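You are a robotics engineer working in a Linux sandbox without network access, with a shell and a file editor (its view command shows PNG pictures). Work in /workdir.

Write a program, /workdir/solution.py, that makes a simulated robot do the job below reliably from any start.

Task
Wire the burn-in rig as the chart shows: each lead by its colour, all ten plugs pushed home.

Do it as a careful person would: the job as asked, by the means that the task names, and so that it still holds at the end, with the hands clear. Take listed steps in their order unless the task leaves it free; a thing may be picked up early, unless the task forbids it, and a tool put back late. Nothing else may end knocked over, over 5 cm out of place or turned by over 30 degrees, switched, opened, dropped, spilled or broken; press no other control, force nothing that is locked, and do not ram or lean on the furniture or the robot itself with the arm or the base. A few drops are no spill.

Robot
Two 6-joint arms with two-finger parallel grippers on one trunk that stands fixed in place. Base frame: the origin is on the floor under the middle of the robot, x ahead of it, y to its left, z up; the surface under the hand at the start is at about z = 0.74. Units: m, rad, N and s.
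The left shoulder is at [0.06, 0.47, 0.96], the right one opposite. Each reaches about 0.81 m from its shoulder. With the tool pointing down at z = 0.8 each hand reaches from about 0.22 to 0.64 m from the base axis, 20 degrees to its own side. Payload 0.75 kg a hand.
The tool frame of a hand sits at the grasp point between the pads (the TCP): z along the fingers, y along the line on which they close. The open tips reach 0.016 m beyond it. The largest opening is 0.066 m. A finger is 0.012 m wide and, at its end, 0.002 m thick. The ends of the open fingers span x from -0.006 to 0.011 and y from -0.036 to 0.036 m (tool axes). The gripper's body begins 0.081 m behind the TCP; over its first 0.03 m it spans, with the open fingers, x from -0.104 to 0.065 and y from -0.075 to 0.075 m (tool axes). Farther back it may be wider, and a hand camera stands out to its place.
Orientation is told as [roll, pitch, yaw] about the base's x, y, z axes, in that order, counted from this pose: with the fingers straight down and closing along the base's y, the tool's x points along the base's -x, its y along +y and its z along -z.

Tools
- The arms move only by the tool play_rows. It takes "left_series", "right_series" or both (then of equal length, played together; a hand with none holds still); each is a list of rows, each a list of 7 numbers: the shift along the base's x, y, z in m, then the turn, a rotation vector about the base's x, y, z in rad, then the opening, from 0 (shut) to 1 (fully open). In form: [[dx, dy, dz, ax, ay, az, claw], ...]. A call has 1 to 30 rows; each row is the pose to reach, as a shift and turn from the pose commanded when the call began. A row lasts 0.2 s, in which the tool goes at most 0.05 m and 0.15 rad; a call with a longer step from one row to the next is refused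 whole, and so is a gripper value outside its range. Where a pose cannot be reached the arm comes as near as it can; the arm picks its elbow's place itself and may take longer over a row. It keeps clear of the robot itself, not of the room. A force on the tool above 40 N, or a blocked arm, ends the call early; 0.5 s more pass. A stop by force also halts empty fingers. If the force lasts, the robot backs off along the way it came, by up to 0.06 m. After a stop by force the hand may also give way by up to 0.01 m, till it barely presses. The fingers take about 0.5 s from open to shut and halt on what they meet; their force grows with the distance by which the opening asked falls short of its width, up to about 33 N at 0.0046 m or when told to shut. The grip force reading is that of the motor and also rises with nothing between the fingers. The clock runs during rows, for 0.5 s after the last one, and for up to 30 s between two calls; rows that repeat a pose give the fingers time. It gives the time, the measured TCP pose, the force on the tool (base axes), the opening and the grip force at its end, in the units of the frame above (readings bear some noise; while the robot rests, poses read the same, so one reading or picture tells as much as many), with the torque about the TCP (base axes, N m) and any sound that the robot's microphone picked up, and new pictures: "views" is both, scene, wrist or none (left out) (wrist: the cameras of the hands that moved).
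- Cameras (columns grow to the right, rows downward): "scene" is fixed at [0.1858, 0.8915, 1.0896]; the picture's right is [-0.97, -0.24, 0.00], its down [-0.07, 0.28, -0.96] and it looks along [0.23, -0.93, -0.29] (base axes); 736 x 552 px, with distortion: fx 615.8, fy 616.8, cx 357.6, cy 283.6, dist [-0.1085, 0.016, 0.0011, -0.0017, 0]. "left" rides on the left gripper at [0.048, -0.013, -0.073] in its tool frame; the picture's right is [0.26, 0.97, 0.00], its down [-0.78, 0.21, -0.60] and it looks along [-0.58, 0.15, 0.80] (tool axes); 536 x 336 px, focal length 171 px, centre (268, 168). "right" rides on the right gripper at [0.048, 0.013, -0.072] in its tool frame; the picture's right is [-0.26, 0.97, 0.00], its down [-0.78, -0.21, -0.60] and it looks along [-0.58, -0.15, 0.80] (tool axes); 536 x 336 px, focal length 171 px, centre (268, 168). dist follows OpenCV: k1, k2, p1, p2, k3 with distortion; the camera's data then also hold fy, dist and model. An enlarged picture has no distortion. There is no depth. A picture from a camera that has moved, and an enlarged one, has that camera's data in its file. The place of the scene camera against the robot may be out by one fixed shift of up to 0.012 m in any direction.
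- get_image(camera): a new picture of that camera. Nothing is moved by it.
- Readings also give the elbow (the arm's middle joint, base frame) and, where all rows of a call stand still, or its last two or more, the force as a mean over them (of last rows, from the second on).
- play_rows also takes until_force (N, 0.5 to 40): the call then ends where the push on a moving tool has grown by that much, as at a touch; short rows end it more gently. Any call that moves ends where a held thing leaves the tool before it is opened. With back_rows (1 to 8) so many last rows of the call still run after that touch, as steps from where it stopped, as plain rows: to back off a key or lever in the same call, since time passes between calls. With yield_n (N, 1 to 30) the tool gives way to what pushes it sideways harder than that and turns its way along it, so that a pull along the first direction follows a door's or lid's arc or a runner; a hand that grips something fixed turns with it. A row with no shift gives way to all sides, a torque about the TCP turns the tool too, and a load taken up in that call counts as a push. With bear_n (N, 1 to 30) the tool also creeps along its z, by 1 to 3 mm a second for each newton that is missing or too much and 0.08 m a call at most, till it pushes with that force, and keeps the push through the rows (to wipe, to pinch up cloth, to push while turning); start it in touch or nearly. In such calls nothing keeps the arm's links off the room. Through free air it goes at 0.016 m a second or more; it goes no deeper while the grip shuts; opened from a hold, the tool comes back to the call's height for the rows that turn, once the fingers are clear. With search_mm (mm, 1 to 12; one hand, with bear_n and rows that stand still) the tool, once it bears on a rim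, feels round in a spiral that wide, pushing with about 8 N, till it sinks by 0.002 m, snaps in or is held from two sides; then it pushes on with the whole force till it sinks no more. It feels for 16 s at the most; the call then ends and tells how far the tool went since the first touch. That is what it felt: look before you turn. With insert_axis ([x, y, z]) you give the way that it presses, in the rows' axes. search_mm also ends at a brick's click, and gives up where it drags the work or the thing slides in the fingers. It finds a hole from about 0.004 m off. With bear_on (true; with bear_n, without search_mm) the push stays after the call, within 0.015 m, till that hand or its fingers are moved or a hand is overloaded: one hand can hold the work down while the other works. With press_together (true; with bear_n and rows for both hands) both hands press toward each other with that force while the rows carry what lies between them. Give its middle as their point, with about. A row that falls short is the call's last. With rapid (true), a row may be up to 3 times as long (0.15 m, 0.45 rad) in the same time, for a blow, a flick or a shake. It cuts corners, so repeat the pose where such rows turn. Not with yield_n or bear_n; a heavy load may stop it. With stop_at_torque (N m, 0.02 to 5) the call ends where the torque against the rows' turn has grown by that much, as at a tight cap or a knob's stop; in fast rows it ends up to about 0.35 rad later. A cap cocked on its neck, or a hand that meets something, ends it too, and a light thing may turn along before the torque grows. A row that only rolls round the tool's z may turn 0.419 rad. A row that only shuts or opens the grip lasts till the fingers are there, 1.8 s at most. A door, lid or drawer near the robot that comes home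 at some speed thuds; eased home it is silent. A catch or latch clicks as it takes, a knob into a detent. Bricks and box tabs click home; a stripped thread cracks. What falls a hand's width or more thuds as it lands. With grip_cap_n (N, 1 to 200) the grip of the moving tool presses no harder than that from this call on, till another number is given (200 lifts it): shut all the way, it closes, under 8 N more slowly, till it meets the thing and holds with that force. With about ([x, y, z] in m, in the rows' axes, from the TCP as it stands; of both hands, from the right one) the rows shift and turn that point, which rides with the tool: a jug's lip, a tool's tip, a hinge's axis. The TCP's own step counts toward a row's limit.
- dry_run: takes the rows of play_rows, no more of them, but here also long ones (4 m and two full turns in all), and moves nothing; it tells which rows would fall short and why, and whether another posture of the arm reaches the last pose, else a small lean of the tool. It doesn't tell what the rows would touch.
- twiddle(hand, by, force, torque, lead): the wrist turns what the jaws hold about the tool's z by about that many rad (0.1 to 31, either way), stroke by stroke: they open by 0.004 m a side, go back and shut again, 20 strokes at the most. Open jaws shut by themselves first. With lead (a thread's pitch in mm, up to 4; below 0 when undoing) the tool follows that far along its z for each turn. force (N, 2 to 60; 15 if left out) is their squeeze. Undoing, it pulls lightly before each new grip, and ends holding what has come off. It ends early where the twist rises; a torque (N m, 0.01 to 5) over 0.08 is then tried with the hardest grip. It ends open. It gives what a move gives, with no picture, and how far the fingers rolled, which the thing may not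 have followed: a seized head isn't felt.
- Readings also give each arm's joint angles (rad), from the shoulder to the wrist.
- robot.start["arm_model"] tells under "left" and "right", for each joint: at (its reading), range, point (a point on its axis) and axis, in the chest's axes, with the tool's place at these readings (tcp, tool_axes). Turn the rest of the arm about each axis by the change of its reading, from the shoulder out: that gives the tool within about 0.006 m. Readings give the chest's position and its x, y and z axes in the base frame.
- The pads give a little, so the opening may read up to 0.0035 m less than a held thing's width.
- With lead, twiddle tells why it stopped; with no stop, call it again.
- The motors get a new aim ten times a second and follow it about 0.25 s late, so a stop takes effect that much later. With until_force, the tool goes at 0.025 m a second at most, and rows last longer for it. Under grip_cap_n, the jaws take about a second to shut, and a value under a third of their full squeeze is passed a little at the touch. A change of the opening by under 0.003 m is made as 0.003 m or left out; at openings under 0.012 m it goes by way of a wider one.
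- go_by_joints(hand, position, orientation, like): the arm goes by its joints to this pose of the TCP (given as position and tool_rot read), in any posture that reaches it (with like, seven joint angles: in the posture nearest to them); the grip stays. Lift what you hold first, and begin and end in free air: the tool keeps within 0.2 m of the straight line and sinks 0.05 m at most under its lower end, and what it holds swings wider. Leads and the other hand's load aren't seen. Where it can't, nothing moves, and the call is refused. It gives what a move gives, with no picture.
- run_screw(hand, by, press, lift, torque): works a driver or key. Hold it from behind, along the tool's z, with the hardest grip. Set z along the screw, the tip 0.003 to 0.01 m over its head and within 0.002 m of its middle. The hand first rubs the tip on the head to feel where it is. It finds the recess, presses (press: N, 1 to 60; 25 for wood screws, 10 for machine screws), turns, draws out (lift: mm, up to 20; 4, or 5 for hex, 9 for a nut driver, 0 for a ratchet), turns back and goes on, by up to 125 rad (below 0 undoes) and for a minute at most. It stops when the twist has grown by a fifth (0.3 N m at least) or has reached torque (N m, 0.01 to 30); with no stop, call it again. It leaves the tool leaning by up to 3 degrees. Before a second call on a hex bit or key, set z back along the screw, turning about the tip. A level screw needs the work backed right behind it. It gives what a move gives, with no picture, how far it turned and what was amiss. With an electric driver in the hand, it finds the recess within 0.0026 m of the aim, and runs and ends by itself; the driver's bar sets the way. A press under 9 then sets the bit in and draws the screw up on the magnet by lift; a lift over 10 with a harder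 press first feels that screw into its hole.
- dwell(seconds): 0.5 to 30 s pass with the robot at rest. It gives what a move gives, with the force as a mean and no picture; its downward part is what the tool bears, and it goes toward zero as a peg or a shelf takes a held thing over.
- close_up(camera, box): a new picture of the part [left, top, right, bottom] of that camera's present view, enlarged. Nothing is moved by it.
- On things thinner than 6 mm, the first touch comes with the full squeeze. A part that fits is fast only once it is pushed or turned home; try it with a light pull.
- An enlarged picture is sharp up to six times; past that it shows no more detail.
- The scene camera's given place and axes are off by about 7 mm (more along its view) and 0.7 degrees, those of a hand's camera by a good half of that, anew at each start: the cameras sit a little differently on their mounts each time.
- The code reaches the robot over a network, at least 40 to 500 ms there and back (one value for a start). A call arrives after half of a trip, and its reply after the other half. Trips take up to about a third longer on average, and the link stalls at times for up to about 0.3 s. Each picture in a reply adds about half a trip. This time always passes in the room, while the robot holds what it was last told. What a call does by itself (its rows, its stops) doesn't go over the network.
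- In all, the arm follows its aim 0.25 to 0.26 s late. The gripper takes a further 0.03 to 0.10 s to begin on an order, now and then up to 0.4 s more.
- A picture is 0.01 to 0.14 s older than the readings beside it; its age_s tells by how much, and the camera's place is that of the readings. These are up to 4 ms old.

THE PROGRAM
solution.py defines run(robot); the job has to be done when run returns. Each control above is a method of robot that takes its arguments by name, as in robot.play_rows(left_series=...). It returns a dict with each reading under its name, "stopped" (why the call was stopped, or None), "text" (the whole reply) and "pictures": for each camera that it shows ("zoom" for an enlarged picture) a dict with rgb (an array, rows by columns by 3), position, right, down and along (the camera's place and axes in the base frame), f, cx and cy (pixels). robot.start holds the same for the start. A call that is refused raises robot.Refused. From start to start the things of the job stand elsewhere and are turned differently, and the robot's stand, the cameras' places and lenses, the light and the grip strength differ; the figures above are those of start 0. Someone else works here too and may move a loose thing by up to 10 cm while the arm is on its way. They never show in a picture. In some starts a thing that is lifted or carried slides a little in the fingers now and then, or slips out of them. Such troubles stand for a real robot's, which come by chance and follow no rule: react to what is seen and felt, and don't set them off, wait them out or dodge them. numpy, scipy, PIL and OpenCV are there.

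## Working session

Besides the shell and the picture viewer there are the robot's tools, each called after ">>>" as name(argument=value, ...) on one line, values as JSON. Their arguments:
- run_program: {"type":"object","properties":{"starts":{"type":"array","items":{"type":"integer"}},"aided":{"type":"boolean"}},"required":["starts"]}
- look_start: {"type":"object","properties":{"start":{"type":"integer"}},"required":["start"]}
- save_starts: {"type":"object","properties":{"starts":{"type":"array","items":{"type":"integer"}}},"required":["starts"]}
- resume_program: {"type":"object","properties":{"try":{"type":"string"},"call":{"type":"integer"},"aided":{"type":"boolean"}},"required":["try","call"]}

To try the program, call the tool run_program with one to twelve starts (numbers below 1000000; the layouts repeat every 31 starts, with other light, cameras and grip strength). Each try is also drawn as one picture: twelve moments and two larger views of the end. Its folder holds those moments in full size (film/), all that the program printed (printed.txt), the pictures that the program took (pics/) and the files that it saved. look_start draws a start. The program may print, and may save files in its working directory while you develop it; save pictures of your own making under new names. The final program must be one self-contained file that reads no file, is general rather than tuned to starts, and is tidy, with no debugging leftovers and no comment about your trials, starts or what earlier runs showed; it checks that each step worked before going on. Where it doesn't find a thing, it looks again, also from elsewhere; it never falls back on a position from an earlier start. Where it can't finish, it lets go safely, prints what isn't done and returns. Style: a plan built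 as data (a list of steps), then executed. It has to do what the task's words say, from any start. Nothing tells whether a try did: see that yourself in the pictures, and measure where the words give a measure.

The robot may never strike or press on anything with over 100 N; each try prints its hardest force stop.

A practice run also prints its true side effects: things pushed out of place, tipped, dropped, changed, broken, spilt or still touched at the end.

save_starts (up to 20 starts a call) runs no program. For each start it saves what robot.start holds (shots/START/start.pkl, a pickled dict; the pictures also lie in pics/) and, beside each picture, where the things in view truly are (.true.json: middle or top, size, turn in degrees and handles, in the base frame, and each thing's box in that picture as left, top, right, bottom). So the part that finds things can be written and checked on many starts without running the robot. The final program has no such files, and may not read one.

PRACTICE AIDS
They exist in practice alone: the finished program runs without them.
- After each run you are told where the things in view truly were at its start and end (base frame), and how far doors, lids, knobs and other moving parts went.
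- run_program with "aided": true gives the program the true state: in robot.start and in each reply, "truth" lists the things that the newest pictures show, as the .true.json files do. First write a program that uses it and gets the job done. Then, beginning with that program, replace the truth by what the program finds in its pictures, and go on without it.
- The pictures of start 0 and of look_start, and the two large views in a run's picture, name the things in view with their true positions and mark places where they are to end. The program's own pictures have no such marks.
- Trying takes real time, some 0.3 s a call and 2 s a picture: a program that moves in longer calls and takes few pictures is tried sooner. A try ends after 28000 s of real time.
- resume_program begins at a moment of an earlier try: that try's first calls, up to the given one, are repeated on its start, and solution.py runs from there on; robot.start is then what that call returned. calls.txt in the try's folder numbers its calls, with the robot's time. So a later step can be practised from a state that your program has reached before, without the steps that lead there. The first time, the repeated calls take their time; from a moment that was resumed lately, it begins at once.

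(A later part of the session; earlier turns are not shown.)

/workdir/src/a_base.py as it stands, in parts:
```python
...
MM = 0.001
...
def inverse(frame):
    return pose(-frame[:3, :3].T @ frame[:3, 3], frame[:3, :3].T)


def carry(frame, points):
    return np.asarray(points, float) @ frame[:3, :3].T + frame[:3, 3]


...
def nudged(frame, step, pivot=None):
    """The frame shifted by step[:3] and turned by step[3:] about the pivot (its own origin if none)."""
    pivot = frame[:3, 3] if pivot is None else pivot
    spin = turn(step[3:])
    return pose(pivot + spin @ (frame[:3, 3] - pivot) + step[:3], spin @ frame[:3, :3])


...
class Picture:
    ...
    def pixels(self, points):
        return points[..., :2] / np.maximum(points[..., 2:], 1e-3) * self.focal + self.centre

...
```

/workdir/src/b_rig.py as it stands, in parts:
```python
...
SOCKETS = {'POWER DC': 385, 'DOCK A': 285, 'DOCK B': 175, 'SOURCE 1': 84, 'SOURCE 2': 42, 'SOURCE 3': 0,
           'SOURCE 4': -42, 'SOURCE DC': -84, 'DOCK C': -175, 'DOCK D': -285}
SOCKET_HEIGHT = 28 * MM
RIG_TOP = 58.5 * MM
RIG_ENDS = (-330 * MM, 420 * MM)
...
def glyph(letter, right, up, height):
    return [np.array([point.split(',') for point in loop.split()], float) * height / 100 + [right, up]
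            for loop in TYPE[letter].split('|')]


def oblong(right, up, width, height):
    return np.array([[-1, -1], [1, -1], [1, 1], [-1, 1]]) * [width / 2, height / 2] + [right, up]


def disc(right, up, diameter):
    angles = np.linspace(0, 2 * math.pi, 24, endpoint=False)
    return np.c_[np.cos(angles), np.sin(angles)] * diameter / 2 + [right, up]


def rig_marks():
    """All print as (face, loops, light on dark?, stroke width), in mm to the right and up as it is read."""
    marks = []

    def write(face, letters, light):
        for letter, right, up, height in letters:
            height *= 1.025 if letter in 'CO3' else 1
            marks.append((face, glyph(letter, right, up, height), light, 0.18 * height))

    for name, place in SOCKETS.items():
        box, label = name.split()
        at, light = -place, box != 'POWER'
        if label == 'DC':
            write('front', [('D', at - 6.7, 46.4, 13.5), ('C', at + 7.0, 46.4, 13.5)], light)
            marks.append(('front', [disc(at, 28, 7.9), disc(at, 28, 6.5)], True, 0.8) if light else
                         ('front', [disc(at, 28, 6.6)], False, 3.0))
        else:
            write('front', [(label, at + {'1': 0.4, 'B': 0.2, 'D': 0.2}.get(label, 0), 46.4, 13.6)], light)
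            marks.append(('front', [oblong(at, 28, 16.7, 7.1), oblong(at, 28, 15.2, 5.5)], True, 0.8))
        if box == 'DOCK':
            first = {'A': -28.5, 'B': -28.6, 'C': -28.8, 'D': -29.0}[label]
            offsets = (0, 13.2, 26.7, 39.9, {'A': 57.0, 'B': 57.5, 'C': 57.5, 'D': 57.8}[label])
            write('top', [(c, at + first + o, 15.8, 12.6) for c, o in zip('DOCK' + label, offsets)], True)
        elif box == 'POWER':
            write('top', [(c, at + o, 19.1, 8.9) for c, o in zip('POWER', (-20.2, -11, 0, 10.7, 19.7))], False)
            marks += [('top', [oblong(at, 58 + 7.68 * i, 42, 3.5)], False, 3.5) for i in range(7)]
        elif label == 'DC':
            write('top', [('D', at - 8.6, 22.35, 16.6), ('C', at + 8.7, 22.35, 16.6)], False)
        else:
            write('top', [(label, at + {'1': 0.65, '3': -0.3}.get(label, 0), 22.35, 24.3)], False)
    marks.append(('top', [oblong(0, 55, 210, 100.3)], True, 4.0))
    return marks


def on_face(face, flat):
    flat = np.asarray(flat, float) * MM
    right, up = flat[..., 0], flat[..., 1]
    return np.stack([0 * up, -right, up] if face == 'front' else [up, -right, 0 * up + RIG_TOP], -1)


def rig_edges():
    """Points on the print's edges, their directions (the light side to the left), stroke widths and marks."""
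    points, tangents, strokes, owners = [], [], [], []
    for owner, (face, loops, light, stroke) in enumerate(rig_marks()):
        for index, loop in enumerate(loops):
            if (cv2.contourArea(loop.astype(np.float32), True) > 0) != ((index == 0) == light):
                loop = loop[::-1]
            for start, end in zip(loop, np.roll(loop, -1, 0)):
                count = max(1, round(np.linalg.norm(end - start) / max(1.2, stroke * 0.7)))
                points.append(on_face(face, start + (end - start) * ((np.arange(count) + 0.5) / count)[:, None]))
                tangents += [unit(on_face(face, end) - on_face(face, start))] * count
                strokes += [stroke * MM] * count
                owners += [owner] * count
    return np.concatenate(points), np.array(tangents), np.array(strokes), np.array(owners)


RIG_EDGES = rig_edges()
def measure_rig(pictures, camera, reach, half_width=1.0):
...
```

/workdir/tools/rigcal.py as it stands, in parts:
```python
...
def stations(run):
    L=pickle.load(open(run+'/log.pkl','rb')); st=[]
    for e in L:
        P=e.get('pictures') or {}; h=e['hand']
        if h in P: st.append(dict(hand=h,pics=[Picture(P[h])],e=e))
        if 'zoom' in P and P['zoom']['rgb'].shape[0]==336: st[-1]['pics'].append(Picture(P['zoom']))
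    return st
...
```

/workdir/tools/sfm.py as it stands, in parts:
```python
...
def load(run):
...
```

View /workdir/v/a.png

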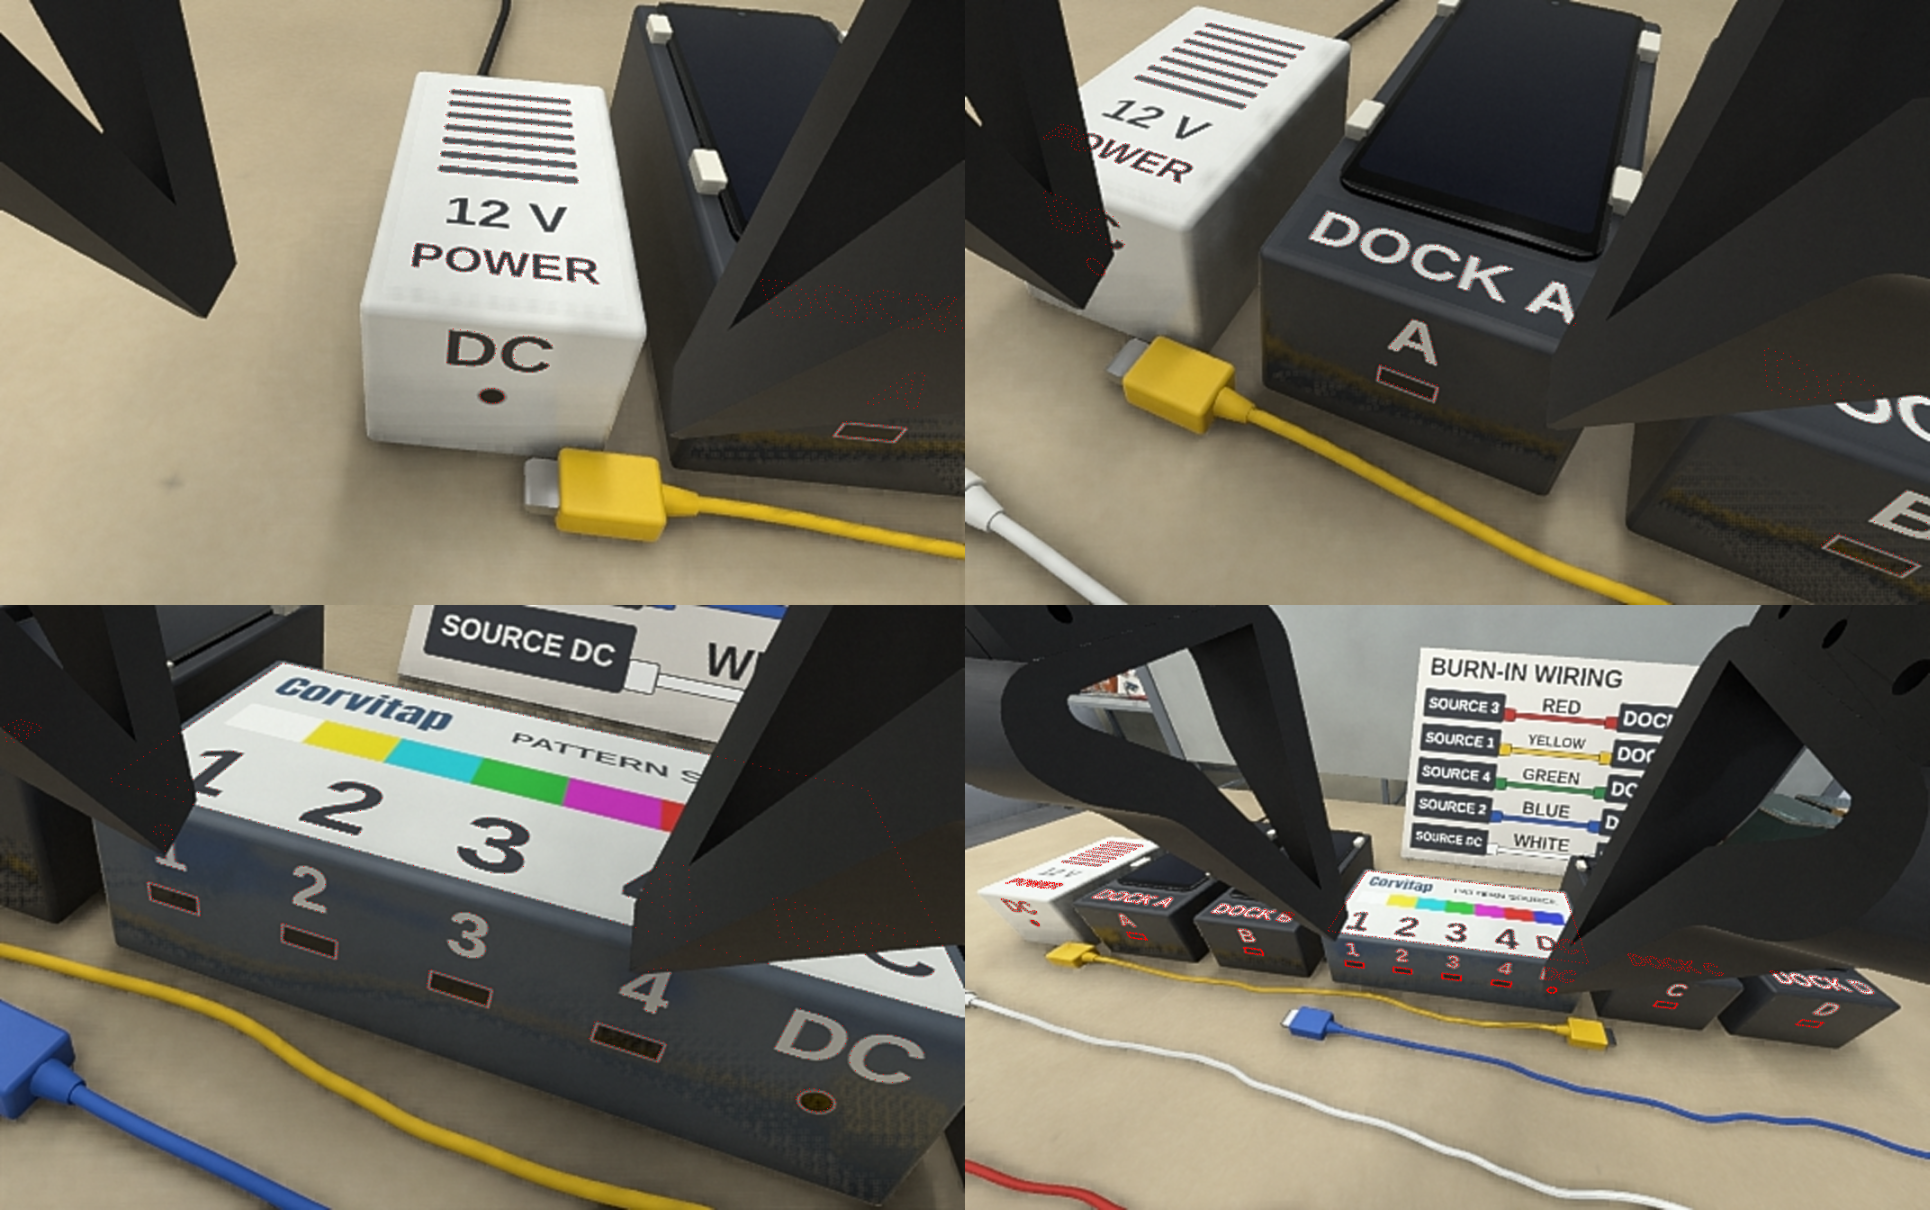

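```bash
cd /workdir; cat > tools/rigba.py <<'E'
import sys; sys.path[:0]=['src','tools']
from rigcal import *
from scipy.spatial import cKDTree
import scipy.sparse as sp, scipy.sparse.linalg as sl
st=stations('runs/007_start0'); cams=pickle.load(open('v/cams.pkl','rb')); ids=sorted(cams)
P0,Tn,Sk,Ow=[a.copy() for a in RIG_EDGES]; marks=rig_marks(); nm=len(marks)
cen=np.array([(P0[Ow==k].min(0)+P0[Ow==k].max(0))/2 for k in range(nm)])
off=np.zeros((nm,5)); lens=np.zeros((2,2,3)); N=len(ids)
outw=np.where(P0[:,2:]<RIG_TOP-MM,-X,Z); inw=np.cross(outw,Tn)
for it in range(8):
    P=P0+off[Ow,:3]+(P0-cen[Ow])*off[Ow,3:4]+inw*off[Ow,4:5]; RIG_EDGES[0][:]=P; tree=cKDTree(P)
    rows=[];b=[];W=[]
    for a,i in enumerate(ids):
        c=cams[i]
        for pk in st[i]['pics']:
          for pic,pts,nr,o,w in measure_rig([pk],c,0.0007):
            idx=tree.query(pts)[1]; loc=carry(inverse(c),pts); sc=pic.focal/loc[:,2]
            pull=np.c_[nr,-(nr*loc[:,:2]).sum(1)/loc[:,2]]*sc[:,None]@c[:3,:3].T
            J=np.zeros((len(pts),6*N+5*nm+12)); J[:,6*a:6*a+6]=-np.c_[pull,np.cross(pts-c[:3,3],pull)]
            v=np.c_[pull,(pull*(P0[idx]-cen[Ow[idx]])).sum(1),(pull*inw[idx]).sum(1)*(pic.focal>200)]
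            for j in range(5): J[np.arange(len(pts)),6*N+5*Ow[idx]+j]=v[:,j]
            if pic.focal<200:
                h=int(st[i]['hand']=='right'); J[:,6*N+5*nm+6*h:][:,:3]=np.c_[nr,(nr*(pic.pixels(loc)-pic.centre)).sum(1)]
                o=o-J[:,6*N+5*nm+6*h:][:,:3]@lens[h,0]
            rows.append(sp.csr_matrix(J)); b.append(o); W.append(w/0.3/0.09/(1+(o/0.5)**2)**2)
    A=sp.vstack(rows).tocsr(); b=np.concatenate(b); W=np.concatenate(W)
    pw=np.r_[np.tile([1/0.01]*3+[1/0.05]*3,N),np.tile([1/0.001]*3+[1/0.03,1/0.0003],nm),np.ones(12)]
    for k,m in enumerate(marks):
        if m[0]=='front' and abs(cen[k,2]-0.028)<0.001: pw[6*N+5*k:6*N+5*k+3]=1/0.00005
    pr=np.r_[np.zeros(6*N),off.ravel(),np.zeros(12)]
    dx=np.linalg.solve((A.T@sp.diags(W)@A).toarray()+np.diag(pw**2),A.T@(W*b)-pw**2*pr)
    for a,i in enumerate(ids): cams[i]=nudged(cams[i],dx[6*a:6*a+6])
    off+=dx[6*N:6*N+5*nm].reshape(nm,5); lens+=dx[-12:].reshape(2,2,3)
    print(it,np.median(abs(b)),np.mean(abs(b)<0.5))
for k,m in enumerate(marks): print(m[0],cen[k]*1000,off[k,:3]*1000,'scale %.3f fat %.2f'%(off[k,3],off[k,4]*1000))
print(lens[:,0]*[1,1,1000])
pickle.dump(cams,open('v/cams2.pkl','wb'))
E
time python3 tools/rigba.py
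```

```text
0 0.20675349235534668 0.8169111663404227
1 0.14689728713049283 0.901642227449601
2 0.1350826919078827 0.9193450842835622
3 0.13202527165412903 0.9233112976142026
4 0.13098779320716858 0.9237870968451863
5 0.13063054303056396 0.9240336356432156
6 0.13042317877426757 0.9238280819957285
7 0.13038114458322525 0.9237859266600594
front [  0.   391.77  46.4 ] [ 0.39  0.04 -0.39] scale -0.009 fat -0.04
front [  0.   378.07  46.4 ] [ 0.43  0.07 -0.41] scale 0.018 fat -0.10
front [  0. 385.  28.] [-0.01 -0.02 -0.03] scale -0.066 fat 0.31
top [ 19.1  405.29  58.5 ] [ 0.72 -0.08 -0.23] scale 0.004 fat -0.01
top [ 19.09 395.99  58.5 ] [ 0.73 -0.07 -0.25] scale 0.038 fat -0.07
top [ 19.1 385.   58.5] [ 0.74 -0.16 -0.24] scale 0.020 fat -0.05
top [ 19.1 374.3  58.5] [ 0.78 -0.14 -0.28] scale 0.014 fat 0.03
top [ 19.1  365.36  58.5 ] [ 0.75 -0.2  -0.25] scale 0.034 fat -0.03
top [ 58.  385.   58.5] [ 0.82 -0.06 -0.35] scale 0.011 fat -0.17
top [ 65.68 385.    58.5 ] [ 0.88 -0.05 -0.38] scale 0.010 fat -0.17
top [ 73.36 385.    58.5 ] [ 0.94 -0.04 -0.39] scale 0.011 fat -0.17
top [ 81.04 385.    58.5 ] [ 0.98 -0.04 -0.41] scale 0.011 fat -0.17
top [ 88.72 385.    58.5 ] [ 1.06 -0.04 -0.44] scale 0.011 fat -0.16
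top [ 96.4 385.   58.5] [ 0.87 -0.05 -0.42] scale 0.008 fat -0.13
top [104.08 385.    58.5 ] [ 0.78 -0.06 -0.35] scale 0.009 fat -0.12
front [  0.  285.   46.4] [ 0.42  0.2  -0.28] scale 0.029 fat -0.01
front [  0. 285.  28.] [ 0.   -0.01  0.03] scale -0.005 fat -0.23
top [ 15.8  313.56  58.5 ] [ 0.67  0.12 -0.15] scale -0.008 fat -0.09
top [ 15.78 300.28  58.5 ] [ 0.81  0.08 -0.2 ] scale 0.016 fat -0.04
top [ 15.8  286.86  58.5 ] [ 0.85  0.02 -0.24] scale 0.010 fat -0.05
top [ 15.8  273.77  58.5 ] [ 0.79 -0.24 -0.23] scale 0.038 fat 0.02
top [ 15.8 256.5  58.5] [ 0.79  0.02 -0.2 ] scale 0.012 fat -0.01
front [  0.  174.9  46.4] [ 0.45  0.18 -0.31] scale 0.023 fat -0.02
front [  0. 175.  28.] [0.01 0.04 0.02] scale -0.005 fat -0.22
top [ 15.8  203.66  58.5 ] [ 0.7   0.12 -0.2 ] scale -0.016 fat -0.09
top [ 15.78 190.38  58.5 ] [ 0.81  0.19 -0.23] scale 0.008 fat -0.04
top [ 15.8  176.96  58.5 ] [ 0.8   0.12 -0.22] scale -0.001 fat -0.06
top [ 15.8  163.87  58.5 ] [ 0.75 -0.04 -0.24] scale 0.034 fat 0.03
top [ 15.8  146.19  58.5 ] [ 0.72 -0.   -0.21] scale -0.005 fat -0.03
front [ 0.  83.6 46.4] [ 0.5   0.24 -0.38] scale 0.019 fat 0.00
front [ 0. 84. 28.] [ 0.    0.03 -0.  ] scale -0.001 fat -0.22
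top [22.35 83.35 58.5 ] [ 0.83  0.2  -0.28] scale 0.012 fat -0.08
front [ 0.   42.   46.37] [ 0.49  0.28 -0.37] scale 0.011 fat -0.08
front [ 0. 42. 28.] [-0.01  0.02 -0.01] scale -0.000 fat -0.22
top [22.29 42.   58.5 ] [ 0.76  0.38 -0.25] scale 0.007 fat -0.00
front [ 0.   -0.17 46.43] [ 0.48  0.32 -0.47] scale -0.002 fat -0.08
front [ 0.  0. 28.] [-0.01 -0.01 -0.  ] scale -0.000 fat -0.20
top [22.41 -0.01 58.5 ] [ 0.74  0.19 -0.28] scale -0.013 fat 0.01
front [  0.  -42.   46.4] [ 0.45  0.03 -0.37] scale 0.027 fat -0.00
front [  0. -42.  28.] [-0.01 -0.02 -0.02] scale -0.002 fat -0.18
top [ 22.35 -42.    58.5 ] [ 0.75  0.04 -0.26] scale 0.008 fat -0.05
front [  0.   -77.23  46.4 ] [ 0.44  0.06 -0.39] scale -0.006 fat -0.04
front [  0.   -90.93  46.4 ] [ 0.45  0.07 -0.38] scale 0.019 fat 0.00
front [  0. -84.  28.] [-0.04 -0.02 -0.01] scale 0.002 fat -0.22
top [ 22.35 -75.32  58.5 ] [ 0.64  0.1  -0.24] scale 0.012 fat -0.02
top [ 22.35 -92.61  58.5 ] [ 0.75  0.17 -0.25] scale 0.026 fat -0.07
front [   0.   -174.93   46.4 ] [ 0.39  0.1  -0.32] scale 0.012 fat -0.01
front [   0. -175.   28.] [-0.04 -0.02  0.05] scale -0.004 fat -0.21
top [  15.8  -146.14   58.5 ] [ 0.68 -0.11 -0.18] scale -0.017 fat -0.10
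top [  15.78 -159.42   58.5 ] [ 0.74 -0.04 -0.17] scale 0.007 fat -0.05
top [  15.8  -172.84   58.5 ] [ 0.74 -0.11 -0.18] scale -0.001 fat -0.07
top [  15.8  -185.93   58.5 ] [ 0.64 -0.27 -0.16] scale 0.037 fat 0.03
top [  15.8  -203.64   58.5 ] [ 0.74 -0.03 -0.18] scale 0.004 fat -0.06
front [   0.   -285.13   46.4 ] [ 0.39  0.17 -0.29] scale 0.013 fat -0.08
front [   0. -285.   28.] [0.01 0.02 0.02] scale -0.004 fat -0.23
top [  15.8  -255.94   58.5 ] [ 0.65 -0.25 -0.14] scale -0.015 fat -0.10
top [  15.78 -269.22   58.5 ] [ 0.7  -0.19 -0.13] scale 0.008 fat -0.05
top [  15.8  -282.64   58.5 ] [ 0.69 -0.26 -0.12] scale 0.001 fat -0.06
top [  15.8  -295.73   58.5 ] [ 0.57 -0.38 -0.09] scale 0.027 fat 0.02
top [  15.8  -313.74   58.5 ] [ 0.62 -0.09 -0.11] scale -0.016 fat -0.11
top [55.   0.  58.5] [ 0.17 -0.   -0.28] scale 0.011 fat 1.07
[[-0.    0.01 -0.11]
 [ 0.01  0.01 -0.25]]
real	0m6.912s
user	0m6.432s
sys	0m0.633s
```

```bash
cd /workdir; python3 - <<'E'
import re
s=open('src/b_rig.py').read()
a=s.index('def rig_marks'); b=s.index('def rig_edges')
s=s[:a]+'''def rig_marks():
    """All print as (face, loops, light on dark?, stroke width), in mm to the right and up as it is read."""
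    marks = []

    def write(face, letters, light):
        for letter, right, up, height in letters:
            height *= {'C': 1.03, 'O': 1.03, '3': 1.005, 'D': 0.985, 'K': 1.025}.get(letter, 1)
            marks.append((face, glyph(letter, right, up, height), light, 0.18 * height))

    for name, place in SOCKETS.items():
        box, label = name.split()
        at, light = -place, box != 'POWER'
        if label == 'DC':
            write('front', [('D', at - 6.75, 46, 13.65), ('C', at + 6.95, 46, 13.65)], light)
            marks.append(('rim', [disc(at, 28, 8.1), disc(at, 28, 6.3)], True, 0.9) if light else
                         ('rim', [disc(at, 28, 6.8)], False, 3.0))
        else:
            nudge = {'1': 0.15, '2': -0.3, '3': -0.3, 'A': -0.2, 'C': -0.1}.get(label, 0)
            write('front', [(label, at + nudge, 46.05, 13.85)], light)
            marks.append(('rim', [oblong(at, 28, 16.9, 7.3), oblong(at, 28, 15.0, 5.3)], True, 0.9))
        if box == 'DOCK':
            first = -28.7 if label in 'ABC' else -28.8
            offsets = (0, 13.2, 26.75, 40.1, {'A': 57.1, 'B': 57.6, 'C': 57.45, 'D': 57.65}[label])
            write('top', [(c, at + first + o, 16.1, 12.65) for c, o in zip('DOCK' + label, offsets)], True)
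        elif box == 'POWER':
            write('top', [(c, at + o, 19.4, 9.0) for c, o in zip('POWER', (-20.1, -10.9, 0.15, 10.85, 19.9))], False)
            marks += [('top', [oblong(at, 58.35 + 7.7 * i, 42.1, 3.2)], False, 3.2) for i in range(7)]
        elif label == 'DC':
            write('top', [('D', at - 8.7, 22.6, 16.95), ('C', at + 8.55, 22.6, 16.95)], False)
        else:
            nudge = {'1': 0.45, '2': -0.4, '3': -0.5}.get(label, 0)
            write('top', [(label, at + nudge, 22.65, 24.5)], False)
    marks.append(('top', [oblong(0, 54.7, 210.2, 99.3)], True, 4.0))
    return marks


def on_face(face, flat):
    flat = np.asarray(flat, float) * MM
    right, up = flat[..., 0], flat[..., 1]
    if face == 'top':
        return np.stack([up, -right, np.full_like(up, RIG_TOP)], -1)
    return np.stack([np.full_like(up, -0.45 * MM if face == 'rim' else 0), -right, up], -1)


'''+s[b:]
s=s.replace('RIG_TOP = 58.5','RIG_TOP = 58.3')
open('src/b_rig.py','w').write(s)
E
python3 tools/rigcal.py >/dev/null; python3 tools/rigba.py | awk 'NR==8 || NR>8' | cut -c1-100 | awk '{printf "%s   ", $0; if (NR%2==0) print ""}'
```

```text
7 0.13444023336902938 0.9202654205202155   front [  0.   391.82  46.  ] [ 0.01 -0.03  0.06] scale -0.005 fat -0.04   
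front [  0.   378.12  46.  ] [0.04 0.01 0.05] scale 0.002 fat -0.10   rim [ -0.45 385.    28.  ] [ 0.02 -0.04  0.04] scale -0.080 fat 0.27   
top [ 19.4  405.19  58.3 ] [ 0.07 -0.01 -0.04] scale -0.008 fat -0.01   top [ 19.39 395.89  58.3 ] [ 0.08  0.   -0.06] scale 0.020 fat -0.07   
top [ 19.4  384.85  58.3 ] [ 0.08 -0.03 -0.05] scale 0.008 fat -0.05   top [ 19.4  374.15  58.3 ] [ 0.12  0.   -0.08] scale -0.001 fat 0.03   
top [ 19.4  365.16  58.3 ] [ 0.09  0.01 -0.05] scale 0.020 fat -0.03   top [ 58.35 385.    58.3 ] [ 0.09 -0.09 -0.27] scale -0.000 fat -0.00   
top [ 66.05 385.    58.3 ] [ 0.13 -0.08 -0.32] scale -0.001 fat -0.01   top [ 73.75 385.    58.3 ] [ 0.16 -0.07 -0.36] scale 0.000 fat -0.01   
top [ 81.45 385.    58.3 ] [ 0.18 -0.07 -0.39] scale 0.001 fat -0.01   top [ 89.15 385.    58.3 ] [ 0.23 -0.07 -0.45] scale 0.000 fat -0.00   
top [ 96.85 385.    58.3 ] [ 0.03 -0.08 -0.45] scale -0.002 fat 0.02   top [104.55 385.    58.3 ] [-0.09 -0.1  -0.4 ] scale -0.002 fat 0.04   
front [  0.   285.2   46.05] [0.01 0.08 0.13] scale 0.011 fat -0.01   rim [ -0.45 285.    28.  ] [-0.03  0.06  0.14] scale -0.006 fat -0.15   
top [ 16.1  313.76  58.3 ] [-0.01 -0.03  0.06] scale 0.002 fat -0.09   top [ 16.08 300.48  58.3 ] [ 0.13 -0.05  0.01] scale 0.006 fat -0.04   
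top [ 16.1  287.02  58.3 ] [ 0.17 -0.05 -0.03] scale -0.001 fat -0.05   top [ 16.1  273.78  58.3 ] [ 0.1  -0.17 -0.02] scale 0.009 fat 0.02   
top [ 16.1 256.6  58.3] [0.12 0.02 0.  ] scale 0.006 fat -0.01   front [  0.   175.1   46.05] [0.04 0.12 0.11] scale 0.006 fat -0.02   
rim [ -0.45 175.    28.  ] [-0.03  0.19  0.11] scale -0.006 fat -0.13   top [ 16.1  203.76  58.3 ] [0.02 0.15 0.02] scale -0.007 fat -0.10   
top [ 16.08 190.48  58.3 ] [ 0.13  0.22 -0.01] scale -0.002 fat -0.04   top [ 16.1  177.02  58.3 ] [ 0.12  0.21 -0.01] scale -0.012 fat -0.06   
top [ 16.1  163.78  58.3 ] [ 0.06  0.18 -0.02] scale 0.009 fat 0.04   top [ 16.1  146.19  58.3 ] [0.05 0.14 0.  ] scale -0.011 fat -0.03   
front [ 0.   83.85 46.05] [0.09 0.13 0.01] scale 0.005 fat 0.00   rim [-0.45 84.   28.  ] [-0.06  0.16  0.05] scale -0.001 fat -0.13   
top [22.65 83.55 58.3 ] [ 0.16  0.12 -0.1 ] scale -0.001 fat -0.07   front [ 0.   42.3  46.02] [ 0.09  0.09 -0.  ] scale -0.003 fat -0.08   
rim [-0.45 42.   28.  ] [-0.07  0.11  0.02] scale 0.001 fat -0.12   top [22.59 42.4  58.3 ] [ 0.12  0.07 -0.08] scale -0.004 fat 0.00   
front [ 0.    0.13 46.08] [ 0.08  0.07 -0.1 ] scale 0.004 fat -0.08   rim [-0.45  0.   28.  ] [-0.08  0.03  0.03] scale 0.001 fat -0.11   
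top [22.71  0.19 58.3 ] [ 0.09  0.02 -0.12] scale -0.005 fat 0.01   front [  0.   -42.    46.05] [0.03 0.02 0.01] scale 0.012 fat -0.00   
rim [ -0.45 -42.    28.  ] [-0.07 -0.03  0.  ] scale -0.001 fat -0.08   top [ 22.65 -42.    58.3 ] [ 0.12  0.01 -0.1 ] scale -0.002 fat -0.05   
front [  0.   -77.18  46.  ] [ 0.01 -0.05  0.05] scale 0.001 fat -0.04   front [  0.   -90.88  46.  ] [ 0.01 -0.06  0.07] scale 0.006 fat 0.01   
rim [ -0.45 -84.    28.  ] [-0.15 -0.09  0.06] scale 0.005 fat -0.13   top [ 22.6  -75.22  58.3 ] [-0.01 -0.05 -0.04] scale 0.006 fat -0.02   
top [ 22.6  -92.46  58.3 ] [ 0.09 -0.05 -0.05] scale -0.002 fat -0.07   front [   0.   -174.83   46.05] [-0.13 -0.13  0.15] scale -0.009 fat -0.00   
rim [  -0.45 -175.     28.  ] [-0.27 -0.12  0.26] scale -0.004 fat -0.11   top [  16.1  -146.24   58.3 ] [-0.08 -0.1   0.08] scale -0.007 fat -0.10   
top [  16.08 -159.52   58.3 ] [-0.04 -0.04  0.11] scale -0.003 fat -0.05   top [  16.1  -172.98   58.3 ] [-0.05 -0.06  0.1 ] scale -0.012 fat -0.07   
top [  16.1  -186.22   58.3 ] [-0.15 -0.09  0.12] scale 0.009 fat 0.03   top [  16.1  -203.68   58.3 ] [-0.06 -0.07  0.12] scale -0.006 fat -0.06   
front [   0.   -284.93   46.05] [-0.2  -0.07  0.26] scale 0.010 fat -0.08   rim [  -0.45 -285.     28.  ] [-0.23  0.02  0.3 ] scale -0.007 fat -0.15   
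top [  16.1  -256.14   58.3 ] [-0.21 -0.12  0.19] scale -0.006 fat -0.10   top [  16.08 -269.42   58.3 ] [-0.17 -0.05  0.21] scale -0.002 fat -0.05   
top [  16.1  -282.88   58.3 ] [-0.19 -0.05  0.23] scale -0.010 fat -0.06   top [  16.1  -296.12   58.3 ] [-0.31 -0.02  0.26] scale -0.001 fat 0.02   
top [  16.1  -313.79   58.3 ] [-0.28 -0.04  0.26] scale -0.007 fat -0.11   top [54.7  0.  58.3] [-0.22  0.02 -0.11] scale 0.010 fat 0.91   
[[ 0.    0.01 -0.11]    [ 0.01 -0.   -0.24]]   
```

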